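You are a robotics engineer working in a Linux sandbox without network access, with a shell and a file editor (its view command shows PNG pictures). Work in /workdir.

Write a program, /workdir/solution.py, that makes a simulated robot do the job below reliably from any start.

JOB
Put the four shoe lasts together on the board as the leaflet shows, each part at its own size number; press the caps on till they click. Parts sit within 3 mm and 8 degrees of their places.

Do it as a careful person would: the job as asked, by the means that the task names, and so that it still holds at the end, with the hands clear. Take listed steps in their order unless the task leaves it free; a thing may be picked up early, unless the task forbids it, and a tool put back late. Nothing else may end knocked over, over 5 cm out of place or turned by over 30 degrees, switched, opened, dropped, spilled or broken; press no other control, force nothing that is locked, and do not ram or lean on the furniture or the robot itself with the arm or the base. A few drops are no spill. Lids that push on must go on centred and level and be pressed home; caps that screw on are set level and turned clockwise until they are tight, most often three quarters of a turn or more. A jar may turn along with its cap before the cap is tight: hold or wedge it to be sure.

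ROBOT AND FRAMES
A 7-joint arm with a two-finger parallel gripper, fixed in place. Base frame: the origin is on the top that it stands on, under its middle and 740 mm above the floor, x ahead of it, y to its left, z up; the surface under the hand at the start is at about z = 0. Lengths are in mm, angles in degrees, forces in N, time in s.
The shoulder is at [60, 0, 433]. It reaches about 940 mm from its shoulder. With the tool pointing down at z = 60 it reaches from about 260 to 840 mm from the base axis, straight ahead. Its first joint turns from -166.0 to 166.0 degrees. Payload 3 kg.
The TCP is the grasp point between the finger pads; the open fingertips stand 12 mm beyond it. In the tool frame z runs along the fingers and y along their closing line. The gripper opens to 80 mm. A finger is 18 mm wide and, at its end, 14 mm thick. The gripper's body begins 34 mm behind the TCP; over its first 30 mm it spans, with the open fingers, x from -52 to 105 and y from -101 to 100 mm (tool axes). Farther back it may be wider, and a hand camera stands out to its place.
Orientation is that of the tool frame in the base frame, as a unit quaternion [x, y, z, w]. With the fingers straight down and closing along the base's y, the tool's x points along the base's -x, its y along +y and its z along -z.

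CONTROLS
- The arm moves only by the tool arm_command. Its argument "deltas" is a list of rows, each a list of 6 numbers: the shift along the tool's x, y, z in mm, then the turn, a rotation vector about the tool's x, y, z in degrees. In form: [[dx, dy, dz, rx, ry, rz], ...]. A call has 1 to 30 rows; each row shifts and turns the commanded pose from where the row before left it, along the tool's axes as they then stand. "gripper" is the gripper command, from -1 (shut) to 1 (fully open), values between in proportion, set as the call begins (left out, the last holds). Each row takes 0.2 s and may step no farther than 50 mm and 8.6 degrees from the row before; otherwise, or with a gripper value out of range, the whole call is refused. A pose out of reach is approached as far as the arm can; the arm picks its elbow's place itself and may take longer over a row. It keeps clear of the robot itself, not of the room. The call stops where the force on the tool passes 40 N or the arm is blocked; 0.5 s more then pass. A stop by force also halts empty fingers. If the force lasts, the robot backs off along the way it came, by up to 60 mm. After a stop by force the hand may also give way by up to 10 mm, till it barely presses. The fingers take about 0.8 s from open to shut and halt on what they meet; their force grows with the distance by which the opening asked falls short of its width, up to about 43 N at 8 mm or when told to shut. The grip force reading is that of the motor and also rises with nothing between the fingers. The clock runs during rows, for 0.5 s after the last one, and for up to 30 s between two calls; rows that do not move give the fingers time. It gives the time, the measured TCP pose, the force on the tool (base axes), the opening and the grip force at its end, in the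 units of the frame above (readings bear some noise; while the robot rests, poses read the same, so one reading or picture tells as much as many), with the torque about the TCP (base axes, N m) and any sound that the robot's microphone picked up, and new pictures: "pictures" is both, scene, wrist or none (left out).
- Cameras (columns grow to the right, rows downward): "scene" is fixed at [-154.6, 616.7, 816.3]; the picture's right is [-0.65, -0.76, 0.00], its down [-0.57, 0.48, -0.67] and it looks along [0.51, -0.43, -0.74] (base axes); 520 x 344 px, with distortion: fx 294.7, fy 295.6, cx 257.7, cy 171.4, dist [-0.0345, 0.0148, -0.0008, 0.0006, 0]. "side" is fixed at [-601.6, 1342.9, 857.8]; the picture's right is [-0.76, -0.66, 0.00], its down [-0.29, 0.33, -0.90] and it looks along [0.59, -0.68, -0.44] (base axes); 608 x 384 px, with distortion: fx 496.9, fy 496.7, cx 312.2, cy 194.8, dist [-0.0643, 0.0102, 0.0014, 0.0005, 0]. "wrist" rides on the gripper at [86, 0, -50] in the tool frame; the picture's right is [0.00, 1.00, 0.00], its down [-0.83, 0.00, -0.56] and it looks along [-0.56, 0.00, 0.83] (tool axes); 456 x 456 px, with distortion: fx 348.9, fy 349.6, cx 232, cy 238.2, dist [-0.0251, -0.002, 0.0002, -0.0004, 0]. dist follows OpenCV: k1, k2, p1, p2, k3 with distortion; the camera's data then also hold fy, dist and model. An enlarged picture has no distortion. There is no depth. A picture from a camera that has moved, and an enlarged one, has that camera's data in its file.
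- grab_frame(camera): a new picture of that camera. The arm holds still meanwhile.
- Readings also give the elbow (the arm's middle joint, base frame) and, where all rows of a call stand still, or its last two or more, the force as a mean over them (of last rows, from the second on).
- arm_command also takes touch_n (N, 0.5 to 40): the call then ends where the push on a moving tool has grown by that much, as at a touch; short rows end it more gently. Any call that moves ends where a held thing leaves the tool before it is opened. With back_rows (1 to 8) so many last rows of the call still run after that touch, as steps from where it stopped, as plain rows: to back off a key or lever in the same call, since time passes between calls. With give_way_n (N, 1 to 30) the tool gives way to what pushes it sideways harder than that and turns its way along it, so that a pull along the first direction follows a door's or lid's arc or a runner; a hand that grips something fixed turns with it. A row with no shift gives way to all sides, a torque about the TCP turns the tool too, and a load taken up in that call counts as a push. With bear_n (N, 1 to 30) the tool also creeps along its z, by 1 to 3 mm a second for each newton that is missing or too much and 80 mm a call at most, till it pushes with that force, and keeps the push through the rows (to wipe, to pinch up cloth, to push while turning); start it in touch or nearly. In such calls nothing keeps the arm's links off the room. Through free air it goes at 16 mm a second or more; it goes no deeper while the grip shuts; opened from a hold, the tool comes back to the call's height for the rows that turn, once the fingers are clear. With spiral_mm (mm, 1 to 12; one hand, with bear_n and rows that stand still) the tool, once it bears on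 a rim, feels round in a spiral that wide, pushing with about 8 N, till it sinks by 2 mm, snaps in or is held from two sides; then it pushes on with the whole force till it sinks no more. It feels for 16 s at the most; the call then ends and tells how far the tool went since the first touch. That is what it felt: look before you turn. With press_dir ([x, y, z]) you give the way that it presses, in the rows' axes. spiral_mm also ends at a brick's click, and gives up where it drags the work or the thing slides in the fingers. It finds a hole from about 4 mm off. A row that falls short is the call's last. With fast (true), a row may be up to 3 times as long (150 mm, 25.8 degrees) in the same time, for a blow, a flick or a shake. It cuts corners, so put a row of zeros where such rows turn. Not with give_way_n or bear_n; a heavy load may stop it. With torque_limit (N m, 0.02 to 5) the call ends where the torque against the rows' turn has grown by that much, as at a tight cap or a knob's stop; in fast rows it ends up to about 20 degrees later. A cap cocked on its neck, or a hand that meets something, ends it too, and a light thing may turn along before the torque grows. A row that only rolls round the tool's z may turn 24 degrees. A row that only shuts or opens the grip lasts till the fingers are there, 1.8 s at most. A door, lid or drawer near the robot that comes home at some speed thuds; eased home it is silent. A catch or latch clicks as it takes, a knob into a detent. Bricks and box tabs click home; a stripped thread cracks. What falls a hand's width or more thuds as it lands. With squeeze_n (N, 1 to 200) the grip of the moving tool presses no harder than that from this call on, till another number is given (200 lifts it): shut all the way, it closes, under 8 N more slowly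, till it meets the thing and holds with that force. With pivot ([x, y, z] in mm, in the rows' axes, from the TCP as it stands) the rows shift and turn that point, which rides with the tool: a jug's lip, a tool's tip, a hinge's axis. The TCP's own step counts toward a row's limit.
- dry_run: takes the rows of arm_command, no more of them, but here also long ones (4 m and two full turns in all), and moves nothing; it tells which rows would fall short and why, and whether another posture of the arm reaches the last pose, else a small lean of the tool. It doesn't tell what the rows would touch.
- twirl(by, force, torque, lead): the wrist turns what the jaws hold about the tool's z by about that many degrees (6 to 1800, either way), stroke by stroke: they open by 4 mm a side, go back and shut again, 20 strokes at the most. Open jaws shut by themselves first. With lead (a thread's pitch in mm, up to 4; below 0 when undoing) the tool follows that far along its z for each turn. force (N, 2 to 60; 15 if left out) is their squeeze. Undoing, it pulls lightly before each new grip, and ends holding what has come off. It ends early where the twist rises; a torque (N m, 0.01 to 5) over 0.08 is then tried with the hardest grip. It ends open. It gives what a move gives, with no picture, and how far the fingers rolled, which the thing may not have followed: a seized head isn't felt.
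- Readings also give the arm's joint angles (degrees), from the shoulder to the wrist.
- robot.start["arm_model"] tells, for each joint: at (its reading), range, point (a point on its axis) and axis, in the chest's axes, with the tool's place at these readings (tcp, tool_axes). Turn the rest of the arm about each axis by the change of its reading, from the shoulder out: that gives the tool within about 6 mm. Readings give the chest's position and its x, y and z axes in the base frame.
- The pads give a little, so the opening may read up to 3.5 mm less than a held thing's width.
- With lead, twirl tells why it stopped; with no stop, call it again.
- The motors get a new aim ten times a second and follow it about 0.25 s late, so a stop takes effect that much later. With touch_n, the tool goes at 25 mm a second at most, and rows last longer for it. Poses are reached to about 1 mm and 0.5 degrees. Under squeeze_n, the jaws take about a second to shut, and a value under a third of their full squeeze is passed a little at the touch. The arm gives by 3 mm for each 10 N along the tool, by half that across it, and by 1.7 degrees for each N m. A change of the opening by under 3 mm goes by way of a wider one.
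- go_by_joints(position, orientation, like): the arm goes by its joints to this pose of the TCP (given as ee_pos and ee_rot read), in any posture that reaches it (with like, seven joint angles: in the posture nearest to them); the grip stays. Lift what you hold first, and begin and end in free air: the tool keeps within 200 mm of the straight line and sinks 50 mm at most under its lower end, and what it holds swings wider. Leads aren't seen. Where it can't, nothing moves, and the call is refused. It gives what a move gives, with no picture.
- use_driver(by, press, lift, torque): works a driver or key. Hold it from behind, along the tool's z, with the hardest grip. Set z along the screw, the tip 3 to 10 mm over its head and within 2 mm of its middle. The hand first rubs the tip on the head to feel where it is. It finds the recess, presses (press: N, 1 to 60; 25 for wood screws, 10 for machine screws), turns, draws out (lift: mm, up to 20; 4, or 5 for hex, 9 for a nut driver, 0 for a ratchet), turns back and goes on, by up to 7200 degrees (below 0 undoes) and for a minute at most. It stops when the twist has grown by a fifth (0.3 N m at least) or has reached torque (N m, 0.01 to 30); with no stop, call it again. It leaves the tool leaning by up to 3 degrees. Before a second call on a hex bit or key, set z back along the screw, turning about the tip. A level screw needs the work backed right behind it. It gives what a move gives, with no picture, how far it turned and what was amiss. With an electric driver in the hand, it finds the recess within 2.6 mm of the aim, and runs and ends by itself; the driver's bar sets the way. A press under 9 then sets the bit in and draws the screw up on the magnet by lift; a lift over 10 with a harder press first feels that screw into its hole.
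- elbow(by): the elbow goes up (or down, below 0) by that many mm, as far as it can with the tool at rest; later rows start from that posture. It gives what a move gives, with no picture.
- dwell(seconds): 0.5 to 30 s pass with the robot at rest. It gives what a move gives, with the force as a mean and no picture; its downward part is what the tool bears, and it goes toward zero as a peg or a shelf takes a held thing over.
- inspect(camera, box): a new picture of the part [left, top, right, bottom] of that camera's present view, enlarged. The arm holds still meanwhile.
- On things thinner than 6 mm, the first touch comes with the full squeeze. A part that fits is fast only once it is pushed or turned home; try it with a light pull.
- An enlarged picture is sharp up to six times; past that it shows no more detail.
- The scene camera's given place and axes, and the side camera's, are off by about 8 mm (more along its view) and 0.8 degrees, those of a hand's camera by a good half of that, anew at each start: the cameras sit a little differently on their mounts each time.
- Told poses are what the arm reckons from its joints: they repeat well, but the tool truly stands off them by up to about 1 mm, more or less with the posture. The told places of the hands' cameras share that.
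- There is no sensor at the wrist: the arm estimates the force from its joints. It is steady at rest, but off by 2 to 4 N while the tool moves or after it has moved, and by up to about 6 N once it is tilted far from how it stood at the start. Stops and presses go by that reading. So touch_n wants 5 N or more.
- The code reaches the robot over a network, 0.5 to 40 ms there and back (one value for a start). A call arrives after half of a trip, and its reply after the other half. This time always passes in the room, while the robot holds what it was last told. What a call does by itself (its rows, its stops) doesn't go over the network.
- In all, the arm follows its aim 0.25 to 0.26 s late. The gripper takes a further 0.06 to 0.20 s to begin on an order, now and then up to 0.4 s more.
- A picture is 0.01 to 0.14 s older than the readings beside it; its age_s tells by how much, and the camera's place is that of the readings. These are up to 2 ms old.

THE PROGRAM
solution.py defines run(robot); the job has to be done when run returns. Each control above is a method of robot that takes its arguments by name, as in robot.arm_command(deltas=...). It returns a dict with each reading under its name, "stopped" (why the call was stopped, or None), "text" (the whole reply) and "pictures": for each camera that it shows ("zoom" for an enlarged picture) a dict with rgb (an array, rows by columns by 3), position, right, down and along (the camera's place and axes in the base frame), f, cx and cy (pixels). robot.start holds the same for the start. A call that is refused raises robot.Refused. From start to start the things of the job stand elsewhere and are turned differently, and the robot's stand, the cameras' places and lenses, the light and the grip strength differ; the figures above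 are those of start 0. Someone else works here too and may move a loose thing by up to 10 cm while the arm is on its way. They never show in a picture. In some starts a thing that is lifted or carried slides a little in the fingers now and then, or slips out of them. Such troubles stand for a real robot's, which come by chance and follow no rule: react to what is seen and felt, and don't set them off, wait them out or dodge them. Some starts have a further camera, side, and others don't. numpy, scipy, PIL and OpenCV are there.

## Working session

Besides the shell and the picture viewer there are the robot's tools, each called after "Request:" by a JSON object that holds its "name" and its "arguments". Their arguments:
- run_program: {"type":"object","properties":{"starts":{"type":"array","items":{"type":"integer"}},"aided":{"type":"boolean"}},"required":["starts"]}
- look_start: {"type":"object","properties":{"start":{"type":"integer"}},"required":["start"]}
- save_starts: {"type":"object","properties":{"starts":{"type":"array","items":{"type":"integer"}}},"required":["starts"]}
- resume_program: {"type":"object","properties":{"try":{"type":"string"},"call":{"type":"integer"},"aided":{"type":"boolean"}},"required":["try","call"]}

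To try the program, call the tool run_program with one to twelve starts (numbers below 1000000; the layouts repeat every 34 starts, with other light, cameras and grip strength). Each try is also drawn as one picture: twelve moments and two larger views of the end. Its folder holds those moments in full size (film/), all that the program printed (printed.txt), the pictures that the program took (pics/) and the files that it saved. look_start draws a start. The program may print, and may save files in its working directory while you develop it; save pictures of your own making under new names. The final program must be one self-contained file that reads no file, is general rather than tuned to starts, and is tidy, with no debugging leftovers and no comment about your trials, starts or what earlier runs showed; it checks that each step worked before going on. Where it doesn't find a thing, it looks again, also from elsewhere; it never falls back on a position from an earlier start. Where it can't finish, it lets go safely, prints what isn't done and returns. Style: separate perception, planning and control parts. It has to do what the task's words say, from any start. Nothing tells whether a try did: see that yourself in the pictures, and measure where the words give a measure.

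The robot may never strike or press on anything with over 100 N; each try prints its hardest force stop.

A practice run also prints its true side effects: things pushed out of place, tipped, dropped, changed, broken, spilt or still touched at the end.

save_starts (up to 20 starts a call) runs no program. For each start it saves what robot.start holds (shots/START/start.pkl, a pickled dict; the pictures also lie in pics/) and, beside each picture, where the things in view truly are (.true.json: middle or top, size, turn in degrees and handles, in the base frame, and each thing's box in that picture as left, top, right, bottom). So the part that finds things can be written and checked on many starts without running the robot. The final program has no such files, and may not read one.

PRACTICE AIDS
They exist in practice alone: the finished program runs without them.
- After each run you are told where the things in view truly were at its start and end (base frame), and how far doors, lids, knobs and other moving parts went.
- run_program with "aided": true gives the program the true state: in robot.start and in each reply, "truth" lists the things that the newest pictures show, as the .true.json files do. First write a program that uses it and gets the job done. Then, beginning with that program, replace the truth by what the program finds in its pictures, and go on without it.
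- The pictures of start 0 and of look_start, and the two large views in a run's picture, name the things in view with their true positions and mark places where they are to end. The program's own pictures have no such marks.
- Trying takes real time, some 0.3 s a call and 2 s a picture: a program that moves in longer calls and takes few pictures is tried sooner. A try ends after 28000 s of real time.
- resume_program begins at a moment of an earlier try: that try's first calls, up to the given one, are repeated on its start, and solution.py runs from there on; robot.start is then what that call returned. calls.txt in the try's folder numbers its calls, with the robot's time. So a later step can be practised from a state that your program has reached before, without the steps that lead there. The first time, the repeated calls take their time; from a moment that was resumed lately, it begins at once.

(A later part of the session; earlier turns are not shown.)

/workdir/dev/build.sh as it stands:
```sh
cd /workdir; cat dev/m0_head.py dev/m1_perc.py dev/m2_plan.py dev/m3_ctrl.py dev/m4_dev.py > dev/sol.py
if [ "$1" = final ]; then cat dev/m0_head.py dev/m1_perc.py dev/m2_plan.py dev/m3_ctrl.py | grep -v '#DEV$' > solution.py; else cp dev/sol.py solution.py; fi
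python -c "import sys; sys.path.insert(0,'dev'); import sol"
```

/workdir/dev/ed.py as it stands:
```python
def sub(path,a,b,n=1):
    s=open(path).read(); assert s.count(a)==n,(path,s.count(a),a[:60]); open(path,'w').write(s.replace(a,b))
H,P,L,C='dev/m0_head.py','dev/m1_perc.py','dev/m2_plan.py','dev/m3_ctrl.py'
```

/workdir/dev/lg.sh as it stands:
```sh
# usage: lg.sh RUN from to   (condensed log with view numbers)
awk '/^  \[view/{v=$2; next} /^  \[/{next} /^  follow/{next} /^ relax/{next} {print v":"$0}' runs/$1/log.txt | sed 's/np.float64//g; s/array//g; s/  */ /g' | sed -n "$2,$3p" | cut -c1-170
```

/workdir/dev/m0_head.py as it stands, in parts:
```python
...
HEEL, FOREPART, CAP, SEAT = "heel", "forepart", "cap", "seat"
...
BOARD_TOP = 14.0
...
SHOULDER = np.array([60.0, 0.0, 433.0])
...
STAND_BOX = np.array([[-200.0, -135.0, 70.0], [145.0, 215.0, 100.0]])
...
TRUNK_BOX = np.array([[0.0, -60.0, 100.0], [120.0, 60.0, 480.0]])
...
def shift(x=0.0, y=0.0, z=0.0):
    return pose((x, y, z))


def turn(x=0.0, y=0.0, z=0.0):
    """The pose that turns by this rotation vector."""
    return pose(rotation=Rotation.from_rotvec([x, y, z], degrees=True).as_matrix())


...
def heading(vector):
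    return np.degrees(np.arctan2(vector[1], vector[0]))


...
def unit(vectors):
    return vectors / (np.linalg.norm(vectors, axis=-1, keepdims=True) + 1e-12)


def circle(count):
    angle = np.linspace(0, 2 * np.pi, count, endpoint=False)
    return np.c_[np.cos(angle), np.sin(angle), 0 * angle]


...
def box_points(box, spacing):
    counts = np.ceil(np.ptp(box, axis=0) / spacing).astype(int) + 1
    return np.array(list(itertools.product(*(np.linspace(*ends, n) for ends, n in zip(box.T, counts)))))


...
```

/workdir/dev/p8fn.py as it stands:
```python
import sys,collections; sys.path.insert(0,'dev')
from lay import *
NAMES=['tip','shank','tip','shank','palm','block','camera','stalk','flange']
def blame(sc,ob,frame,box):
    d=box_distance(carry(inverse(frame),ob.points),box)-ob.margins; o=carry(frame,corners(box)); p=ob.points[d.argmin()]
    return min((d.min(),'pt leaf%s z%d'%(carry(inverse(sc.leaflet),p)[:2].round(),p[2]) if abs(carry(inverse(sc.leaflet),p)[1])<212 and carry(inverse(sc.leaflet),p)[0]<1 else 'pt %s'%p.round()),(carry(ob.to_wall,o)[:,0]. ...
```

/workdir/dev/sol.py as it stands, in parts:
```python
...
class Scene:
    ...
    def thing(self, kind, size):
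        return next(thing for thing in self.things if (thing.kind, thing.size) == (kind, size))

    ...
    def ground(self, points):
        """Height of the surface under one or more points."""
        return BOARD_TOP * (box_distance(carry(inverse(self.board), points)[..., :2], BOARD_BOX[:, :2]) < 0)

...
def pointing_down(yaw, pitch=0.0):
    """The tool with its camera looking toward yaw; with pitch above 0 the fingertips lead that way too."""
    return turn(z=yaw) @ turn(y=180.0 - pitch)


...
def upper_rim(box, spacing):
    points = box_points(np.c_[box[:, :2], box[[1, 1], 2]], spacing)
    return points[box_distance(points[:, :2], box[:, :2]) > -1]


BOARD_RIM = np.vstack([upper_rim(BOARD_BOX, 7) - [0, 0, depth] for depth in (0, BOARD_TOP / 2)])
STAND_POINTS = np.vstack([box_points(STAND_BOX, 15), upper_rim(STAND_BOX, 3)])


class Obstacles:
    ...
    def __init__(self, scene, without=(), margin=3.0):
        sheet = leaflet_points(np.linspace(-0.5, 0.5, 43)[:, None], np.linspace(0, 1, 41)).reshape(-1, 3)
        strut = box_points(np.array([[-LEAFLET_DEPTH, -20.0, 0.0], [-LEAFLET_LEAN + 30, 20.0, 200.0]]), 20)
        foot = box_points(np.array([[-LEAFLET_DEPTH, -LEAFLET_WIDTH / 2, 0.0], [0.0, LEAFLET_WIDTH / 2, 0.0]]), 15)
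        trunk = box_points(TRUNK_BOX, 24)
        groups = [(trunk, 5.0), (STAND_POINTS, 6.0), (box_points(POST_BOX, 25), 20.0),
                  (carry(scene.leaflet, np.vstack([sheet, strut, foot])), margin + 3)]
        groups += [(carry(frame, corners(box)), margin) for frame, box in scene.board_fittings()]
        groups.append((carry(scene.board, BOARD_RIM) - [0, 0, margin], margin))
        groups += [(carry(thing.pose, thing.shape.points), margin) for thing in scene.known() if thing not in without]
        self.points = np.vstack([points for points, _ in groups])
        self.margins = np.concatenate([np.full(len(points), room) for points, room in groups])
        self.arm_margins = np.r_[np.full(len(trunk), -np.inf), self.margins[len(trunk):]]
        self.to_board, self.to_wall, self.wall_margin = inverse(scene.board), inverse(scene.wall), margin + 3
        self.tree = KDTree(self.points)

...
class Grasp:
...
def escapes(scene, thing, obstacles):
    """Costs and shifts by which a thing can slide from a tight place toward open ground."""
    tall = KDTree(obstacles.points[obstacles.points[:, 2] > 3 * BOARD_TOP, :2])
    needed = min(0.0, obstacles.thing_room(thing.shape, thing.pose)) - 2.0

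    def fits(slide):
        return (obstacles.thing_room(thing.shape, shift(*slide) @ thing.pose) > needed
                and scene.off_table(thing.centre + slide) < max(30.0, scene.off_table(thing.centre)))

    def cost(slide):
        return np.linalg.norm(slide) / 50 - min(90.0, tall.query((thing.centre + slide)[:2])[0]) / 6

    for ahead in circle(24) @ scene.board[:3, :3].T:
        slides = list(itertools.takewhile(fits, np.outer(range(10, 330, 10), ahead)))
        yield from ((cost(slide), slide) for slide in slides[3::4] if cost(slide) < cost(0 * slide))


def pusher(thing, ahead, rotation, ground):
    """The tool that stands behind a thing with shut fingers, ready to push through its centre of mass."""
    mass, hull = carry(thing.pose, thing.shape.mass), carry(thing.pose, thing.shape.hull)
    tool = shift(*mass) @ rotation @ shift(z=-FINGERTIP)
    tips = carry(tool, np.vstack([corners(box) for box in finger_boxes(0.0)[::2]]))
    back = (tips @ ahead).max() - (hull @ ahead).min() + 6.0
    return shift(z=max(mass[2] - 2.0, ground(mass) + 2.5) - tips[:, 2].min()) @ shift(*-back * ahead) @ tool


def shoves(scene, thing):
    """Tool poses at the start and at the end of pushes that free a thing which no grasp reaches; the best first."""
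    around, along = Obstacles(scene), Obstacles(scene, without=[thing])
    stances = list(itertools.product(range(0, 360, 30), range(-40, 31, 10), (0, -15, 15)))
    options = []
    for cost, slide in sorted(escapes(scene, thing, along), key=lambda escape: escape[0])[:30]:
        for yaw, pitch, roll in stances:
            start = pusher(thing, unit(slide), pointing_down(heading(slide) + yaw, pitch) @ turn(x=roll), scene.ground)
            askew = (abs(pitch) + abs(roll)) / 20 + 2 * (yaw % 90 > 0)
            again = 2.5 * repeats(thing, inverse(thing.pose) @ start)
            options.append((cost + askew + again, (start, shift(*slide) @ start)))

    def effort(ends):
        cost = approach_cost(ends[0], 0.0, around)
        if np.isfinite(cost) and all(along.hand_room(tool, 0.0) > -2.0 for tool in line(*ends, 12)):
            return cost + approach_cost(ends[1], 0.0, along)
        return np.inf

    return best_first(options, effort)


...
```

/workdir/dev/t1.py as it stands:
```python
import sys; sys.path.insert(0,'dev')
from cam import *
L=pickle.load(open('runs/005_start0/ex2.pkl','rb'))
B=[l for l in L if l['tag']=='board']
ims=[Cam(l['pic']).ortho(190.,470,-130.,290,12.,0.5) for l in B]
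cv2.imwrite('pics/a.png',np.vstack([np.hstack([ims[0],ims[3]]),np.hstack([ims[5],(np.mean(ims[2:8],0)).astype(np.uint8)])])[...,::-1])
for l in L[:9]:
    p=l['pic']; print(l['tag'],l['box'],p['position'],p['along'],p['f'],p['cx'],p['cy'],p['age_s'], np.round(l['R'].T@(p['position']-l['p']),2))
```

```bash
cd /workdir && cat dev/p10.py dev/p14.py dev/p15.py; grep -n "TRUNK_BOX" dev/m*.py
```

```text
"""Monte Carlo: dropped things at rest; how many have a plan."""
import sys; sys.path.insert(0,'dev')
from lay import *
import sol
sol.log=lambda *a:None
def rest_down(shape,rng):
    H=shape.hull-shape.mass; d=unit(rng.normal(size=3)); h=(H@d).max()
    for st in (0.15,0.06,0.02,0.005):
        for _ in range(60):
            c=unit(d+st*rng.normal(size=(12,3))); hh=(H@c.T).max(axis=0)
            if hh.min()<h: d,h=c[hh.argmin()],hh.min()
    return d
def drop(seed,kind):
    rng=np.random.default_rng(seed); s=int(rng.integers(34)); sc=scene_of(s)
    order=[HEEL,FOREPART,CAP]; size=int(rng.choice(SIZES)); th=sc.thing(kind,size)
    for t in sc.things:
        if t is not th and (order.index(t.kind)<order.index(kind) or (t.kind==kind and rng.random()<.5)):
            t.pose=goal_of(sc,t); t.placed=True
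    if th.pose is None: th.pose=shift(300,300)
    a,b=th.centre,goal_of(sc,th)[:3,3]; ob=Obstacles(sc,without=[th],margin=0.)
    for _ in range(500):
        u=rng.random(); ba,bb=heading(a-SHOULDER),heading(b-SHOULDER); ra,rb=(np.linalg.norm((p-SHOULDER)[:2]) for p in (a,b))
        p=around_shoulder(ba+(bb-ba)*u,max(330,ra+(rb-ra)*u))[:3,3]+np.r_[rng.normal(size=2)*rng.choice([30,60,110]),0]
        d=rest_down(th.shape,rng) if rng.random()<.7 else np.array([0,0,-1.])
        if d[2]<-.99: d=np.array([0,0,-1.])
        F=turn(z=rng.uniform(0,360))@levelling(d); F=shift(*(p-carry(F,th.shape.mass))[:2],-carry(F,th.shape.hull)[:,2].min())@F
        g=sc.ground(carry(F,th.shape.hull))
        if g.min()!=g.max(): continue
        F=shift(z=g.max())@F
        if ob.tree.query(carry(F,th.shape.skin[::3]))[0].min()<4.5 or (box_distance(carry(inverse(F),ob.points),th.shape.box)<-4).any(): continue
        L=carry(inverse(sc.leaflet),p)
        if L[0]<0 and abs(L[1])<215 or carry(ob.to_wall,p)[0]<30 or np.linalg.norm(p[:2]-SHOULDER[:2])<130 or p[0]<0: continue
        if any(box_distance(carry(inverse(o.pose),p+[0,0,20]),o.shape.box)<0 for o in sc.known(but=th)): continue
        th.pose=F; return s,sc,th
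if __name__=='__main__':
    kind=sys.argv[1]; bad=[]; N=range(int(sys.argv[2]),int(sys.argv[3])) if len(sys.argv)==4 else list(map(int,sys.argv[2].split(',')))
    for seed in N:
        s,sc,th=drop(seed,kind)
        if not (next(pick_plans(sc,th,True),None) or next(pick_plans(sc,th,False),None) or next(blockers(sc,th),None) or next(shoves(sc,th),None)):
            bad.append(seed); print(seed,'lay',s,th,th.centre.round(),'board',carry(inverse(sc.board),th.centre).round(),'leaf',carry(inverse(sc.leaflet),th.centre)[0].round(),'up',th.pose[2,:3].round(1),flush=True)
    print(kind,len(bad),'of',len(N),','.join(map(str,bad)))
"""Monte Carlo: caps between the lasts."""
import sys; sys.path.insert(0,'dev')
from lay import *
import sol
sol.log=lambda *a:None
def drop(seed):
    rng=np.random.default_rng(seed); s=int(rng.integers(34)); sc=scene_of(s)
    size=int(rng.choice(SIZES)); th=sc.thing(CAP,size)
    for t in sc.things:
        if t is not th and (t.kind!=CAP or rng.random()<.5): t.pose=goal_of(sc,t); t.placed=True
    while True:
        p=[rng.uniform(-78,50),rng.choice([-92,0,92])+rng.uniform(-30,30),0]
        F=sc.board@shift(*p)@turn(z=rng.uniform(0,360))
        a=rng.random()
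        if a<.35: F=F@shift(z=CAP_HEIGHT)@turn(y=180)
        elif a<.6: F=F@shift(z=CAP_RADIUS)@turn(y=90)@shift(z=-5.5)
        P=carry(F,th.shape.points)
        if min(o.shape.gaps(carry(inverse(o.pose),P)).min() for o in sc.known(but=th))>0:
            th.pose=F; return s,sc,th
if __name__=='__main__':
    bad=[]; n=[0,0,0]; N=range(int(sys.argv[1]),int(sys.argv[2])) if len(sys.argv)==3 else list(map(int,sys.argv[1].split(',')))
    for seed in N:
        s,sc,th=drop(seed)
        if next(pick_plans(sc,th,True),None): n[0]+=1
        elif next(pick_plans(sc,th,False),None): n[1]+=1
        elif next(shoves(sc,th),None): n[2]+=1
        else: bad.append(seed); print(seed,'lay',s,th,'board',carry(inverse(sc.board),th.centre).round(),'leaf',carry(inverse(sc.leaflet),sc.board[:3,3])[0].round(),'up',(inverse(sc.board)@th.pose)[:3,2].round(1),[t.size for t in sc.things if t.kind==CAP and t.placed],flush=True)
    print(n,len(bad),'of',len(N),','.join(map(str,bad)))
import sys; sys.path.insert(0,'dev')
from p14 import *
from p8fn import blame, NAMES
for seed in map(int,sys.argv[1:]):
    s,sc,th=drop(seed); print(seed,th.centre.round(),carry(inverse(sc.board),th.centre).round(),'board',sc.board[:2,3].round(),round(heading(sc.board[:,0])))
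    ob=Obstacles(sc,without=[th]); R=[]
    for g in loose_grasps(th,sc.ground):
        tool=g.at(th.pose); hr=ob.hand_room(tool,g.opening)
        if hr>-8: R.append((min(ob.hand_room(w,g.opening) for w in approach(tool)),g))
    for r,g in sorted(R,key=lambda r:-r[0])[:5]:
        tool=g.at(th.pose); c,j=easiest_posture(approach(tool)[::2])
        b=min((blame(sc,ob,w,box),n,k) for k,w in enumerate(approach(tool)) for box,n in zip(finger_boxes(g.opening)+HAND_BOXES,NAMES))
        w=min((blame(sc,ob,f,box),n) for f,box,n in zip(arm_frames(j),(FOREARM_BOX,WRIST_BOX),('forearm','wrist'))) if j is not None else ((0,'unreach'),'')
        print('    cost %.1f yaw %.0f up %.0f roll %.0f aside %.0f | %.1f %s %s k%d | %.1f %s %s | jaw %.1f'%(g.cost,wrapped(yaw_of(inverse(sc.board)@tool)),np.degrees(np.arcsin(tool[2,0])),np.degrees(np.arcsin(tool[2,1])),g.aside,*b[0],b[1],b[2],*w[0],w[1],ob.hand_room(tool,g.width)))
dev/m0_head.py:45:TRUNK_BOX = np.array([[0.0, -60.0, 100.0], [120.0, 60.0, 480.0]])
dev/m1_perc.py:519:        boxes += [(np.eye(4), STAND_BOX), (np.eye(4), TRUNK_BOX)]
dev/m2_plan.py:70:        trunk = box_points(TRUNK_BOX, 24)
```

```bash
cd /workdir && export OMP_NUM_THREADS=1 OPENBLAS_NUM_THREADS=1; (time python dev/p10.py forepart 0 300 > /tmp/base_f.txt) 2>&1 | grep real & (time python dev/p10.py heel 0 300 > /tmp/base_h.txt; python dev/p14.py 0 150 > /tmp/base_c.txt) 2>&1 | grep real; wait; cat /tmp/base_f.txt /tmp/base_h.txt /tmp/base_c.txt
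```

```text
Still running in the background as job /tmp/bash_jobs.1000/4f3ee760f60a (pid 10552).
```

```bash
cd /workdir && cat /tmp/base_f.txt /tmp/base_h.txt /tmp/base_c.txt; ps aux | grep p1 | head
```

```text
83 lay 25 forepart 23 [ 578. -175.    6.] board [-282.  272.   -8.] leaf -164.0 up [-0.4 -0.  -0.9]
158 lay 14 heel 27 [ 51. 161.  32.] board [ 283. -131.   18.] leaf 450.0 up [0. 0. 1.]
288 lay 7 heel 25 [ 627. -369.   20.] board [-270.  388.    6.] leaf -141.0 up [ 0.1 -1.  -0.1]
heel 2 of 300 158,288
agent    10886  0.0  0.0   4320  2680 ?        S    00:10   0:00 grep p1
```

```bash
cd /workdir; cat /tmp/base_f.txt /tmp/base_h.txt /tmp/base_c.txt; ps aux | grep "dev/p1" | head; cat /tmp/bash_jobs.1000/4f3ee760f60a/rc
```

```text
83 lay 25 forepart 23 [ 578. -175.    6.] board [-282.  272.   -8.] leaf -164.0 up [-0.4 -0.  -0.9]
forepart 1 of 300 83
158 lay 14 heel 27 [ 51. 161.  32.] board [ 283. -131.   18.] leaf 450.0 up [0. 0. 1.]
288 lay 7 heel 25 [ 627. -369.   20.] board [-270.  388.    6.] leaf -141.0 up [ 0.1 -1.  -0.1]
heel 2 of 300 158,288
[31, 119, 0] 0 of 150 
agent    11050  0.0  0.0   4320  2632 ?        S    00:23   0:00 grep dev/p1
0
```

```bash
cd /workdir && cat > /tmp/e2.py <<'EOF'
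import sys; sys.path.insert(0,'dev')
from ed import *
sub(L,'''STAND_POINTS = np.vstack([box_points(STAND_BOX, 15), upper_rim(STAND_BOX, 3)])
''','''STAND_POINTS = np.vstack([box_points(STAND_BOX, 15), upper_rim(STAND_BOX, 3)])
TRUNK_POINTS = np.vstack([TRUNK_RADIUS * circle(30) + [*SHOULDER[:2], z] for z in np.arange(*TRUNK_BOX[:, 2], 20)])
''')
sub(L,'''        trunk = box_points(TRUNK_BOX, 24)
        groups = [(trunk, 5.0),''','''        groups = [(TRUNK_POINTS, 5.0),''')
sub(L,"np.r_[np.full(len(trunk), -np.inf), self.margins[len(trunk):]]","np.r_[np.full(len(TRUNK_POINTS), -np.inf), self.margins[len(TRUNK_POINTS):]]")
sub(H,"TRUNK_BOX = np.array([[0.0, -60.0, 100.0], [120.0, 60.0, 480.0]])","TRUNK_BOX, TRUNK_RADIUS = np.array([[0.0, -60.0, 100.0], [120.0, 60.0, 480.0]]), 72.0")
sub(L,'''    tall = KDTree(obstacles.points[obstacles.points[:, 2] > 3 * BOARD_TOP, :2])
''','''    tall = KDTree(15 * np.unique(np.round(obstacles.points[obstacles.points[:, 2] > 3 * BOARD_TOP, :2] / 15), axis=0))
''')
sub(L,'''        return np.linalg.norm(slide) / 50 - min(90.0, tall.query((thing.centre + slide)[:2])[0]) / 6
''','''        return np.linalg.norm(slide) / 50 - np.minimum(110.0, tall.query((thing.centre + slide)[:2], 40)[0]).mean() / 5
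''')
sub(L,'''        yield from ((cost(slide), slide) for slide in slides[3::4] if cost(slide) < cost(0 * slide))
''','''        useful = [(cost(slide), slide) for slide in slides[3::4] if cost(slide) < cost(0 * slide)]
        yield from useful[:1] + sorted(useful[1:], key=lambda escape: escape[0])[:2]
''')
sub(L,'''def pusher(thing, ahead, rotation, ground):
    """The tool that stands behind a thing with shut fingers, ready to push through its centre of mass."""
''','''def pusher(thing, ahead, rotation, ground, high):
    """The tool that stands behind a thing with shut fingers, ready to push at its centre of mass or near its top."""
''')
sub(L,'''    return shift(z=max(mass[2] - 2.0, ground(mass) + 2.5) - tips[:, 2].min()) @ shift(*-back * ahead) @ tool
''','''    height = max(mass[2] - 2.0, ground(mass) + 2.5, high * (hull[:, 2].max() - 12.0))
    return shift(z=height - tips[:, 2].min()) @ shift(*-back * ahead) @ tool
''')
sub(L,'''    stances = list(itertools.product(range(0, 360, 30), range(-40, 31, 10), (0, -15, 15)))
''','''    stances = list(itertools.product(range(0, 360, 30), range(-40, 31, 10), (0, -15, 15), {False, thing.kind != CAP}))
''')
sub(L,'''        for yaw, pitch, roll in stances:
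            start = pusher(thing, unit(slide), pointing_down(heading(slide) + yaw, pitch) @ turn(x=roll), scene.ground)
            askew = (abs(pitch) + abs(roll)) / 20 + 2 * (yaw % 90 > 0)
''','''        for yaw, pitch, roll, high in stances:
            rotation = pointing_down(heading(slide) + yaw, pitch) @ turn(x=roll)
            start = pusher(thing, unit(slide), rotation, scene.ground, high)
            askew = (abs(pitch) + abs(roll)) / 20 + 2 * (yaw % 90 > 0) + 4 * high
''')
EOF
python /tmp/e2.py && sh dev/build.sh && export OMP_NUM_THREADS=1 OPENBLAS_NUM_THREADS=1 && python /tmp/t1.py | tail -8; python dev/p10.py forepart 83; python dev/p10.py heel 158,288
```

```text
    cost 9.4 yaw 37 up 45 roll 6 aside 0 | -12.0 pt [145. 215.  85.] palm k4 [182.16 128.95  39.71] [ 36.  36.   4. 155.   7.  34.  -6.]
None
[(np.float64(-17.674947500717206), array([-51.62, 193.22,   0.  ])), (np.float64(-17.2), array([-61.94, 231.87,   0.  ])), (np.float64(-17.2), array([-119.85,  207.94,    0.  ])), (np.float64(-17.05577527087531), array([-99.87, 173.28,   0.  ])), (np.float64(-15.394471564085498), array([-41.3 , 154.58,   0.  ])), (np.float64(-13.69180472957066), array([-79.9 , 138.62,   0.  ]))]
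   shove [201.85  62.27  65.18] [139.9  294.14  65.18] yaw 15 lean 30
   shove [202.33  59.67  67.96] [150.71 252.9   67.96] yaw 7 lean 33
   shove [201.85  62.27  65.18] [150.23 255.49  65.18] yaw 15 lean 30
   shove [202.33  59.67  67.96] [140.38 291.54  67.96] yaw 7 lean 33
6.039437770843506
83 lay 25 forepart 23 [ 578. -175.    6.] board [-282.  272.   -8.] leaf -164.0 up [-0.4 -0.  -0.9]
forepart 1 of 1 83
158 lay 14 heel 27 [ 51. 161.  32.] board [ 283. -131.   18.] leaf 450.0 up [0. 0. 1.]
288 lay 7 heel 25 [ 627. -369.   20.] board [-270.  388.    6.] leaf -141.0 up [ 0.1 -1.  -0.1]
heel 2 of 2 158,288
```

Request:
{"name": "run_program", "arguments": {"starts": [59,60,64,98,36,71]}}

```text
start 59: the program ran to its end; ended at 481 s after 416 calls; force stops 0; side effects: none; picture: runs/027_start59/film.png
truly, at the start (base frame, mm): heel block middle [98.0, -270.0, 30.0], turned 123.0 degrees; last forepart middle [188.0, 433.0, 25.0], turned -138.0 degrees; heel block middle [258.0, 567.0, 32.0], turned 121.0 degrees; last forepart middle [424.0, -453.0, 27.0], turned 98.0 degrees; heel block middle [295.0, -341.0, 33.0], turned -22.0 degrees; last forepart middle [333.0, 455.0, 28.0], turned 124.0 degrees; heel block middle [44.0, 301.0, 35.0], turned -50.0 degrees; last forepart middle [283.0, -186.0, 30.0], turned 101.0 degrees; size cap middle [125.0, 323.0, 6.0], turned 7.0 degrees; size cap middle [402.0, -209.0, 6.0], turned -122.0 degrees; size cap middle [188.0, -177.0, 6.0], turned -122.0 degrees; size cap middle [356.0, 545.0, 6.0], turned 112.0 degrees; leaflet middle [520.0, 99.0, 133.0], turned -92.0 degrees
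truly, at the end (base frame, mm): heel block middle [338.0, 218.0, 44.0], turned -90.0 degrees; last forepart middle [273.0, 219.0, 39.0], turned -90.0 degrees; heel block middle [340.0, 126.0, 46.0], turned -90.0 degrees; last forepart middle [268.0, 126.0, 41.0], turned -90.0 degrees; heel block middle [344.0, 34.0, 47.0], turned -90.0 degrees; last forepart middle [264.0, 35.0, 42.0], turned -90.0 degrees; heel block middle [346.0, -58.0, 49.0], turned -90.0 degrees; last forepart middle [260.0, -57.0, 44.0], turned -90.0 degrees; size cap middle [343.0, 218.0, 75.0], turned -153.0 degrees; size cap middle [346.0, 126.0, 78.0], turned -142.0 degrees; size cap middle [350.0, 34.0, 81.0], turned -44.0 degrees; size cap middle [353.0, -58.0, 84.0], turned 53.0 degrees; leaflet middle [520.0, 99.0, 133.0], turned -92.0 degrees
heel 21: it is not between the fingers
heel 27: it has shifted in the fingers
All four lasts are together.

start 60: the program ran to its end; ended at 583 s after 512 calls; force stops 0; side effects: none; picture: runs/027_start60/film.png
truly, at the start (base frame, mm): heel block middle [132.0, -235.0, 30.0], turned 65.0 degrees; last forepart middle [296.0, 357.0, 25.0], turned -172.0 degrees; heel block middle [500.0, 433.0, 32.0], turned -57.0 degrees; last forepart middle [394.0, -379.0, 27.0], turned 46.0 degrees; heel block middle [496.0, -236.0, 33.0], turned 95.0 degrees; last forepart middle [488.0, 548.0, 28.0], turned -111.0 degrees; heel block middle [232.0, 547.0, 35.0], turned 86.0 degrees; last forepart middle [337.0, -247.0, 30.0], turned 131.0 degrees; size cap middle [55.0, 258.0, 6.0], turned 125.0 degrees; size cap middle [435.0, -291.0, 6.0], turned -123.0 degrees; size cap middle [581.0, -188.0, 6.0], turned 119.0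 degrees; size cap middle [433.0, 300.0, 6.0], turned -125.0 degrees; leaflet middle [600.0, 61.0, 133.0], turned -91.0 degrees
truly, at the end (base frame, mm): heel block middle [388.0, 218.0, 44.0], turned -89.0 degrees; last forepart middle [322.0, 219.0, 39.0], turned -90.0 degrees; heel block middle [390.0, 126.0, 46.0], turned -90.0 degrees; last forepart middle [319.0, 127.0, 41.0], turned -90.0 degrees; heel block middle [393.0, 34.0, 47.0], turned -90.0 degrees; last forepart middle [314.0, 35.0, 42.0], turned -90.0 degrees; heel block middle [397.0, -58.0, 49.0], turned -90.0 degrees; last forepart middle [311.0, -57.0, 44.0], turned -90.0 degrees; size cap middle [394.0, 218.0, 75.0], turned -145.0 degrees; size cap middle [396.0, 126.0, 78.0], turned -84.0 degrees; size cap middle [400.0, 34.0, 81.0], turned 60.0 degrees; size cap middle [404.0, -58.0, 84.0], turned 5.0 degrees; leaflet middle [600.0, 61.0, 133.0], turned -91.0 degrees
forepart 27: it has shifted in the fingers
forepart 27: the arm stopped: stopped in row 2: the held thing left the tool; the commanded pose is now the measured one
All four lasts are together.

start 64: the program ran to its end; ended at 1019 s after 932 calls; force stops 0; side effects: none; picture: runs/027_start64/film.png
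truly, at the start (base frame, mm): heel block middle [416.0, -180.0, 30.0], turned -64.0 degrees; last forepart middle [157.0, 347.0, 25.0], turned 78.0 degrees; heel block middle [-85.0, 304.0, 32.0], turned -147.0 degrees; last forepart middle [682.0, -138.0, 27.0], turned -102.0 degrees; heel block middle [318.0, -159.0, 33.0], turned -79.0 degrees; last forepart middle [209.0, 471.0, 28.0], turned 104.0 degrees; heel block middle [127.0, 553.0, 35.0], turned 85.0 degrees; last forepart middle [573.0, -6.0, 30.0], turned 168.0 degrees; size cap middle [-10.0, 350.0, 6.0], turned 36.0 degrees; size cap middle [393.0, -311.0, 6.0], turned -102.0 degrees; size cap middle [548.0, -115.0, 6.0], turned 40.0 degrees; size cap middle [-70.0, 421.0, 6.0], turned -108.0 degrees; leaflet middle [467.0, 297.0, 133.0], turned -45.0 degrees
truly, at the end (base frame, mm): heel block middle [226.0, 252.0, 44.0], turned -46.0 degrees; last forepart middle [164.0, -6.0, 8.0], turned 102.0 degrees; heel block middle [293.0, 189.0, 46.0], turned -44.0 degrees; last forepart middle [242.0, 138.0, 41.0], turned -44.0 degrees; heel block middle [360.0, 125.0, 47.0], turned -45.0 degrees; last forepart middle [304.0, 69.0, 42.0], turned -44.0 degrees; heel block middle [427.0, 62.0, 49.0], turned -45.0 degrees; last forepart middle [366.0, 1.0, 44.0], turned -44.0 degrees; size cap middle [230.0, 256.0, 75.0], turned 81.0 degrees; size cap middle [297.0, 193.0, 78.0], turned 170.0 degrees; size cap middle [364.0, 130.0, 81.0], turned -25.0 degrees; size cap middle [432.0, 67.0, 84.0], turned 167.0 degrees; leaflet middle [467.0, 297.0, 133.0], turned -45.0 degrees
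forepart 21: no place for it is in reach
forepart 21: the arm stopped: stopped in row 2: the held thing left the tool; the commanded pose is now the measured one
forepart 21: the arm stopped: stopped in row 2: the held thing left the tool; the commanded pose is now the measured one
forepart 21: the fingers did not close on it
forepart 21: the hand does not get at it
forepart 21: the hand does not get at it
forepart 21: the hand does not get at it
forepart 23: it does not sit at its place
Not done: forepart 21

start 98: the program ran to its end; ended at 1574 s after 1205 calls; force stops 0; side effects: none; picture: runs/027_start98/film.png
truly, at the start (base frame, mm): heel block middle [416.0, -180.0, 30.0], turned -64.0 degrees; last forepart middle [157.0, 347.0, 25.0], turned 78.0 degrees; heel block middle [-85.0, 304.0, 32.0], turned -147.0 degrees; last forepart middle [682.0, -138.0, 27.0], turned -102.0 degrees; heel block middle [318.0, -159.0, 33.0], turned -79.0 degrees; last forepart middle [209.0, 471.0, 28.0], turned 104.0 degrees; heel block middle [127.0, 553.0, 35.0], turned 85.0 degrees; last forepart middle [573.0, -6.0, 30.0], turned 168.0 degrees; size cap middle [-10.0, 350.0, 6.0], turned 36.0 degrees; size cap middle [393.0, -311.0, 6.0], turned -102.0 degrees; size cap middle [548.0, -115.0, 6.0], turned 40.0 degrees; size cap middle [-70.0, 421.0, 6.0], turned -108.0 degrees
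truly, at the end (base frame, mm): heel block middle [227.0, 252.0, 44.0], turned -45.0 degrees; last forepart middle [188.0, 152.0, 22.0], turned 151.0 degrees; heel block middle [294.0, 189.0, 46.0], turned -44.0 degrees; last forepart middle [242.0, 139.0, 41.0], turned -44.0 degrees; heel block middle [360.0, 125.0, 47.0], turned -45.0 degrees; last forepart middle [303.0, 69.0, 42.0], turned -44.0 degrees; heel block middle [427.0, 63.0, 49.0], turned -45.0 degrees; last forepart middle [366.0, 3.0, 44.0], turned -45.0 degrees; size cap middle [298.0, 193.0, 78.0], turned -61.0 degrees; size cap middle [365.0, 130.0, 81.0], turned 64.0 degrees; size cap middle [432.0, 68.0, 84.0], turned 154.0 degrees; leaflet middle [467.0, 297.0, 133.0], turned -45.0 degrees
forepart 21: the arm stopped: stopped in row 14: the held thing left the tool; the commanded pose is now the measured one
forepart 21: it has shifted in the fingers
forepart 21: it has shifted in the fingers
forepart 21: the arm stopped: stopped in row 2: the held thing left the tool; the commanded pose is now the measured one
forepart 21: the arm stopped: stopped in row 5: the held thing left the tool; the commanded pose is now the measured one
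forepart 21: it has shifted in the fingers
forepart 21: the arm stopped: stopped in row 5: the held thing left the tool; the commanded pose is now the measured one
forepart 21: it has shifted in the fingers
forepart 21: it has shifted in the fingers
forepart 21: the hand does not get at it
cap 27: the arm stopped: stopped in row 18: the held thing left the tool; the commanded pose is now the measured one
forepart 23: it does not sit at its place
Not done: forepart 21

start 36: the program ran to its end; ended at 527 s after 437 calls; force stops 0; side effects: none; picture: runs/027_start36/film.png
truly, at the start (base frame, mm): heel block middle [451.0, -171.0, 30.0], turned -165.0 degrees; last forepart middle [91.0, 523.0, 25.0], turned -174.0 degrees; heel block middle [-131.0, 394.0, 32.0], turned -111.0 degrees; last forepart middle [571.0, 31.0, 27.0], turned 164.0 degrees; heel block middle [587.0, 173.0, 33.0], turned -64.0 degrees; last forepart middle [-44.0, 628.0, 28.0], turned 12.0 degrees; heel block middle [2.0, 373.0, 35.0], turned -42.0 degrees; last forepart middle [372.0, 26.0, 30.0], turned -62.0 degrees; size cap middle [123.0, 751.0, 6.0], turned 110.0 degrees; size cap middle [491.0, 144.0, 6.0], turned -126.0 degrees; size cap middle [691.0, 139.0, 6.0], turned -75.0 degrees; size cap middle [-20.0, 458.0, 6.0], turned -84.0 degrees; leaflet middle [406.0, 407.0, 133.0], turned -45.0 degrees
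truly, at the end (base frame, mm): heel block middle [156.0, 394.0, 44.0], turned -46.0 degrees; last forepart middle [108.0, 348.0, 39.0], turned -46.0 degrees; heel block middle [223.0, 330.0, 46.0], turned -45.0 degrees; last forepart middle [171.0, 279.0, 41.0], turned -45.0 degrees; heel block middle [290.0, 267.0, 47.0], turned -45.0 degrees; last forepart middle [232.0, 211.0, 42.0], turned -45.0 degrees; heel block middle [357.0, 204.0, 49.0], turned -45.0 degrees; last forepart middle [295.0, 144.0, 44.0], turned -45.0 degrees; size cap middle [160.0, 397.0, 75.0], turned 94.0 degrees; size cap middle [227.0, 334.0, 78.0], turned 179.0 degrees; size cap middle [295.0, 272.0, 81.0], turned 132.0 degrees; size cap middle [362.0, 209.0, 84.0], turned 141.0 degrees; leaflet middle [406.0, 407.0, 133.0], turned -45.0 degrees
heel 21: the arm stopped: stopped in row 5: the held thing left the tool; the commanded pose is now the measured one
All four lasts are together.

start 71: the program ran to its end; ended at 497 s after 422 calls; force stops 0; side effects: none; picture: runs/027_start71/film.png
truly, at the start (base frame, mm): heel block middle [324.0, -475.0, 30.0], turned -152.0 degrees; last forepart middle [351.0, 351.0, 25.0], turned -27.0 degrees; heel block middle [220.0, 211.0, 32.0], turned 63.0 degrees; last forepart middle [419.0, -370.0, 27.0], turned -95.0 degrees; heel block middle [132.0, -365.0, 33.0], turned -99.0 degrees; last forepart middle [44.0, 256.0, 28.0], turned -8.0 degrees; heel block middle [212.0, 439.0, 35.0], turned 52.0 degrees; last forepart middle [320.0, -280.0, 30.0], turned -98.0 degrees; size cap middle [441.0, 336.0, 6.0], turned 52.0 degrees; size cap middle [474.0, -265.0, 6.0], turned -11.0 degrees; size cap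 middle [498.0, -219.0, 6.0], turned -162.0 degrees; size cap middle [538.0, 334.0, 6.0], turned 90.0 degrees; leaflet middle [536.0, 31.0, 133.0], turned -89.0 degrees
truly, at the end (base frame, mm): heel block middle [338.0, 118.0, 44.0], turned -92.0 degrees; last forepart middle [271.0, 120.0, 39.0], turned -90.0 degrees; heel block middle [340.0, 26.0, 46.0], turned -91.0 degrees; last forepart middle [267.0, 27.0, 41.0], turned -89.0 degrees; heel block middle [343.0, -66.0, 47.0], turned -90.0 degrees; last forepart middle [263.0, -65.0, 42.0], turned -90.0 degrees; heel block middle [346.0, -158.0, 49.0], turned -90.0 degrees; last forepart middle [260.0, -157.0, 44.0], turned -89.0 degrees; size cap middle [344.0, 118.0, 75.0], turned -12.0 degrees; size cap middle [346.0, 26.0, 78.0], turned -32.0 degrees; size cap middle [350.0, -66.0, 81.0], turned -61.0 degrees; size cap middle [353.0, -158.0, 84.0], turned 141.0 degrees; leaflet middle [536.0, 31.0, 133.0], turned -89.0 degrees
heel 21: it is no longer where it was
forepart 25: it has shifted in the fingers
All four lasts are together.
```

```bash
cd /workdir && grep PEAK runs/027*/log.txt; sh dev/lg.sh 027_start64 1 2000 | grep -n "take forepart 21" | head -3; sh dev/lg.sh 027_start64 1 2000 | awk '/take forepart 21/{f=1} /take forepart 2[357]|take cap/{f=0} f' | head -90
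```

```text
runs/027_start36/log.txt:PEAK MB 297 cpu 40.18
runs/027_start59/log.txt:PEAK MB 296 cpu 30.07
runs/027_start60/log.txt:PEAK MB 298 cpu 33.25
runs/027_start64/log.txt:PEAK MB 297 cpu 130.92
runs/027_start71/log.txt:PEAK MB 298 cpu 26.89
runs/027_start98/log.txt:PEAK MB 335 cpu 172.29
58:40:take forepart 21 [119.47 356.86 0. ] tilt 0.00 cost 0.80 lean 8.00 t 215.50
101:75:take forepart 21 [ 75.18 470.97 -0. ] tilt 0.00 cost 7.50 lean 15.00 t 384.10
120:87:take forepart 21 [143.84 286.23 49.23] tilt 163.49 cost 2.50 lean 45.37 t 480.00
40:take forepart 21 [119.47 356.86 0. ] tilt 0.00 cost 0.80 lean 8.00 t 215.50
41: hover [ 0.46 0.49 -0. -0. 0. -0.1 ] 0.98 0.93 [129.5 23.7 -33.8 157. 42.6 7.7 67.5]
42: at grasp [ 0.41 0.73 -0. -0. -0. 0.21] 1.00 0.47
42: width 44.80 46.38 29.90
42: DRY [ 85.8 8.4 -12.7 173.6 47. 7.5 -198.6] 1 [193.92 221.02 39.92] would fall short: row 28, 29, 30 (row 28: the arm would meet the robot's body; short by 3.0 mm and 
42: fold [ 85.8 8.4 -12.7 173.6 47. 7.5 -198.6] [ 116.28 -89.36 -82.3 172.34 -75.09 93.91 -116. ] [193.92 221.02 39.92]
42: REFUSED [ 107.5 -62.8 -63.3 172.9 -42.8 70.7 -138.1] [ 116.28 -89.36 -82.3 172.34 -75.09 93.91 -116. ] [178.35 205.47 250.92]
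42:TROUBLE forepart 21: no place for it is in reach
43: in hand [ 0.51 0.75 -0.24 0.06 -0.37 -0.44] 0.96 0.42 44.80
43: set down forepart 21 [ 75.45 469.61 0. ] -178.00 tilt 0.00 lean 7.62
45:search forepart 21 [ 33.43 469.34 25.5 ] False [ 38.77 465.47 25. ]
48: identify forepart 21 [0.97 0.59 0.45 0.41] 1.44 [ 75.34 470.53 0.46]
75:take forepart 21 [ 75.18 470.97 -0. ] tilt 0.00 cost 7.50 lean 15.00 t 384.10
76: hover [-0.02 0.05 -0. -0. -0. 0.32] 0.91 0.93 [ 41.5 32.8 36.8 138.7 -14.5 19.3 -94.4]
77: at grasp [ 0.05 0.41 0. -0. 0. -0.03] 0.92 0.47
77: width 43.40 44.57 29.90
78: in hand [-0.46 1.05 0.27 0.09 0.35 -0.66] 0.92 0.50 43.40
78: STOP [ 52. 16. 7. 170. 9. 9. -176.] [179.3, 206.5, 100.3] [0.9, -1.2, 1.5] 0.00 stopped in row 2: the held thing left the tool; the commanded pose is 
78:TROUBLE forepart 21: the arm stopped: stopped in row 2: the held thing left the tool; the commanded pose is now the measured one
79: DRY [ 51.8 6.9 7.3 170.8 8.4 17.8 -175. ] 22 [189.87 224.79 291.32] would fall short: row 5, 6, 7, 8, 9, 10, 11, 12, 13, 14, 15, 16, 17, 18, 19, 20, 21, 22 (row 5: jo
80:search forepart 21 [179.3 206.5 0. ] False [175.21 129.01 25. ]
81: WRIST no [291.91 167.46 187.19] [10 10 10 10 -3 10 10 10 10 10 10 10 10 10 10 10 10 10 10 10]
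83: identify forepart 21 [0.83] 153.36 [187.33 157.49 59.56]
83: DRY [ 61.3 -4.8 4.8 168.3 -10.6 30.7 -192.7] 38 [152.62 266.1 65.89] would fall short: row 8, 9, 10, 11, 12, 13, 14, 15 (row 8: the arm would meet the robot's body; s
83: DRY [ 56.6 4.3 -32.7 168.1 10.8 38.8 -1.6] 5 [152.62 266.1 65.89] would fall short: row 12 (row 12: the arm would meet the robot's body; short by 6.0 mm and 0.0 degre
83:shove forepart 21 [204.45 71.28 68.68] [152.83 264.51 68.68] lean 33.23 t 439.40
83: WRIST no [118.21 269.02 306.88] [10 10 10 10 10 10 0 -7]
84:search forepart 21 [129.83 322.76 20.01] False [147.64 253.92 25. ]
87: identify forepart 21 [0.93] 163.49 [143.84 286.23 49.23]
87: WRIST no [146.33 266.5 34.01] [ 10 10 10 10 10 10 10 10 10 10 -3 -17 -30 -47 -52 -46 -38 -29 -15 0 10 10 10 10 10 10 10 10]
87: WRIST no [146.33 266.5 34.01] [ 10 10 10 10 10 10 10 10 10 10 -3 -17 -30 -47 -52 -46 -38 -29 -15 0 10 10 10 10 10 10 10 10]
87:take forepart 21 [143.84 286.23 49.23] tilt 163.49 cost 2.50 lean 45.37 t 480.00
88: hover [ 0.22 0.52 -0.19 -0.44 0.37 -0.09] 0.98 0.88 [ 77. 32.1 4.1 131.4 -14.2 61.8 6.4]
89: at grasp [-0.67 -0.43 0.35 0.18 0.24 0.27] 0.98 0.64
89: width 48.40 49.09 30.30
90: in hand [ 0.73 0.45 -0.57 0.26 -0.83 0.19] 0.94 0.62 48.40
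90: WRIST no [ 97.35 443.31 56.33] [ 10 10 10 10 10 10 10 10 10 10 10 10 10 10 -19 10 10 10 -12 -9 10 10 10]
90: WRIST no [117.69 485.27 56.33] [10 10 10 10 10 10 10 10 10 10 10 10 10 -9]
90: WRIST no [117.69 485.27 56.33] [10 10 10 10 10 10 10 10 10 10 10 10 10 -9]
90: WRIST no [104.73 486.34 56.33] [10 10 10 10 10 10 10 10 10 10 10 10 10 -4 3]
90: WRIST no [104.73 486.34 56.33] [10 10 10 10 10 10 10 10 10 10 10 10 10 -4 3]
90: WRIST no [102.57 493.04 56.33] [ 10 10 10 10 10 10 10 10 10 10 10 10 10 10 -19 10 10 10 -12 -7 10 10 10 10]
90: set down forepart 21 [127.74 497.75 75.57] 35.51 tilt 68.97 lean 50.00
90: STOP [137. 58. -22. 130. 79. -33. 13.] [98.4, 475.5, 100.2] [0.6, 0.2, 0.1] 68.60 bot's body; short by 29.0 mm and 0.0 degrees)
90:joints allow a turn abou
91:search forepart 21 [160.26 519.08 45.52] False [128.54 495.1 25. ]
94: identify forepart 21 [0.96] 0.70 [114.01 464. 0. ]
94:take forepart 21 [114.08 463.96 -0. ] tilt 0.00 cost 7.50 lean 15.00 t 525.50
95: hover [1.32 0.04 0. 0. 0. 0.14] 0.95 0.93 [ 98.7 26.9 -19.4 148.8 -30.6 -11. 43.1]
96: at grasp [ 0.46 0.06 0. -0. 0. 0.13] 0.99 0.42
96: width 43.40 44.57 30.00
97: in hand [-0.64 0.9 0.3 0.06 0.41 -0.55] 0.95 0.54 43.40
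97: STOP [ 74. 17. -6. 168. 38. 12. -196.] [180.0, 206.8, 100.4] [0.7, -0.2, 1.0] 0.00 stopped in row 2: the held thing left the tool; the commanded pose is 
97:TROUBLE forepart 21: the arm stopped: stopped in row 2: the held thing left the tool; the commanded pose is now the measured one
98: DRY [ 81.8 7.2 -18.2 170.6 21.9 18.2 -184. ] 22 [190.6 225.07 291.32] would fall short: row 5, 6, 7, 8, 9, 10, 11, 12, 13, 14, 15, 16, 17, 18, 19, 20, 21, 22 (row 5: 
99:search forepart 21 [180. 206.8 0. ] False [170.62 60.49 25. ]
99: DRY [ 78.8 -18.7 -19.9 158.4 -5.7 69.5 5.5] 5 [195.01 73.82 226.57] fall short: row 29, 30 (row 29: the arm would meet the robot's body; short by 4.0 mm and 1.0 degre
99: DRY [ 78.8 -18.7 -19.9 158.4 -5.7 69.5 5.5] 12 [195.01 73.82 226.57] uld fall short: row 24 (row 24: the arm would meet the robot's body; short by 8.0 mm and 0.0 degr
99: DRY [ 78.8 -18.7 -19.9 158.4 -5.7 69.5 5.5] 7 [198.1 64.68 226.57] short: row 26, 27, 28 (row 26: the arm would meet the robot's body; short by 5.0 mm and 2.0 degrees
99: DRY [ 78.8 -18.7 -19.9 158.4 -5.7 69.5 5.5] 14 [198.1 64.68 226.57] d fall short: row 28 (row 28: the arm would meet the robot's body; short by 13.0 mm and 0.0 degree
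99: DRY [ 78.8 -18.7 -19.9 158.4 -5.7 69.5 5.5] 5 [188.98 81.36 226.57] fall short: row 29, 30 (row 29: the arm would meet the robot's body; short by 5.0 mm and 0.0 degre
99: DRY [ 78.8 -18.7 -19.9 158.4 -5.7 69.5 5.5] 11 [188.98 81.36 226.57] ld fall short: row 22 (row 22: the arm would meet the robot's body; short by 11.0 mm and 0.0 degr
99: DRY [ 78.8 -18.7 -19.9 158.4 -5.7 69.5 5.5] 16 [293.46 57.63 187.19] would fall short: row 7, 8, 9, 10, 11, 12, 13, 14, 15, 16 (row 7: the arm would meet the robot's 
100: SWING [ 42.1 -8.4 -35.3 168. -14.9 24.3 -156.3] [ 19.27 2.37 -5.15 163.05 0.85 14.59 -165.5 ] [ 29.7 2.5 -15.1 163. 2.9 14.5 -166.9] None 79.80
102: identify forepart 21 [0.91] 148.21 [180.23 80.22 57.95]
102:take forepart 21 [180.23 80.22 57.95] tilt 148.21 cost 12.63 lean 52.84 t 581.80
103: hover [-0.25 0.78 -0.21 0.46 -0.24 0.21] 0.93 0.83 [-83.9 -63.7 120.4 142.9 55.5 87.9 -65.6]
104: at grasp [ 0.21 0.25 0.27 -0.17 -0.03 -0.36] 0.91 0.71
104: width 44.50 58.00 29.90
104:TROUBLE forepart 21: the fingers did not close on it
105: DRY [ 21. 6.4 2. 162.4 -0.9 11.4 -6.4] 12 [192.56 10.88 64.31] 19, 20, 21, 22, 23, 24 (row 19: the arm would meet the robot's body; short by 10.0 mm and 0.0 degrees;
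105: DRY [ 21. 6.4 2. 162.4 -0.9 11.4 -6.4] 15 [192.56 10.88 64.31] 25, 26, 27, 28, 29, 30 (row 25: the arm would meet the robot's body; short by 10.0 mm and 0.0 degrees;
105: DRY [ 21. 6.4 2. 162.4 -0.9 11.4 -6.4] 12 [182.24 49.52 64.31] 19, 20, 21, 22, 23, 24 (row 19: the arm would meet the robot's body; short by 3.0 mm and 0.0 degrees; 
105: DRY [ 21. 6.4 2. 162.4 -0.9 11.4 -6.4] 15 [182.24 49.52 64.31] 25, 26, 27, 28, 29, 30 (row 25: the arm would meet the robot's body; short by 3.0 mm and 0.0 degrees; 
105: DRY [ 21. 6.4 2. 162.4 -0.9 11.4 -6.4] 12 [171.91 88.16 64.31] row 20, 21, 22, 23, 24 (row 20: the arm would meet the robot's body; short by 3.0 mm and 0.0 degrees; 
105: DRY [ 21. 6.4 2. 162.4 -0.9 11.4 -6.4] 15 [171.91 88.16 64.31] row 26, 27, 28, 29, 30 (row 26: the arm would meet the robot's body; short by 3.0 mm and 0.0 degrees; 
105:shove forepart 21 [160.46 127.61 64.55] [191.44 11.67 64.55] lean 33.23 t 612.20
106:search forepart 21 [198.75 -54.34 13.96] False [166.8 -12.24 25. ]
107: SWING [ -52.8 -12.9 38. 168.3 24.5 29.3 -183.4] [ -28.83 2.57 5.87 163.03 -1.06 14.41 -165.5 ] [ -37.6 2.7 14.3 163. -2.8 14.5 -164.3] None 79.50
107: DRY [ -37.6 2.7 14.3 163. -2.8 14.5 -164.3] 9 [269.31 55.51 187.19] would fall short: row 24, 25, 26, 27 (row 24: the arm would meet the robot's body; short by 5.0 m
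107: DRY [ -37.6 2.7 14.3 163. -2.8 14.5 -164.3] 12 [269.31 55.51 187.19] would fall short: row 23, 24 (row 23: joint 4, 7 at its end (1 is at the shoulder); short by 7.0
107: DRY [ -37.6 2.7 14.3 163. -2.8 14.5 -164.3] 9 [230.79 30.05 213.46] would fall short: row 12, 13, 14, 15, 16, 17, 18, 19, 20, 21, 22, 23, 24, 25, 26, 27 (row 12: joi
107: DRY [ -37.6 2.7 14.3 163. -2.8 14.5 -164.3] 13 [230.79 30.05 213.46] would fall short: row 21, 22, 23, 24, 25, 26 (row 21: the arm would meet the robot's body; short
107: DRY [ -37.6 2.7 14.3 163. -2.8 14.5 -164.3] 12 [239.95 86.48 187.19] would fall short: row 18, 19, 20, 21, 22, 23, 24 (row 18: the arm would meet the robot's body; s
107: DRY [ -37.6 2.7 14.3 163. -2.8 14.5 -164.3] 15 [239.95 86.48 187.19] would fall short: row 29, 30 (row 29: the arm would meet the robot's body; short by 11.0 mm and 
107: DRY [ -37.6 2.7 14.3 163. -2.8 14.5 -164.3] 34 [239.95 86.48 187.19] would fall short: row 11, 12, 13, 14, 15, 16, 17 (row 11: joint 4 at its end (1 is at the should
107: DRY [ -37.6 2.7 14.3 163. -2.8 14.5 -164.3] 37 [239.95 86.48 187.19] would fall short: row 19 (row 19: the arm would meet the robot's body; short by 31.0 mm and 0.0 
107: DRY [ -37.6 2.7 14.3 163. -2.8 14.5 -164.3] 14 [201.78 105.55 187.19] would fall short: row 18, 19, 20, 21, 22, 23, 24, 25, 26, 27, 28 (row 18: the arm would meet th
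107: DRY [ -37.6 2.7 14.3 163. -2.8 14.5 -164.3] 18 [201.78 105.55 187.19] would fall short: row 17, 18 (row 17: the arm would meet the robot's body; short by 19.0 mm and
107: DRY [ -37.6 2.7 14.3 163. -2.8 14.5 -164.3] 32 [201.78 105.55 187.19] would fall short: row 9, 10, 11 (row 9: joint 4 at its end (1 is at the shoulder); short by 16.
```

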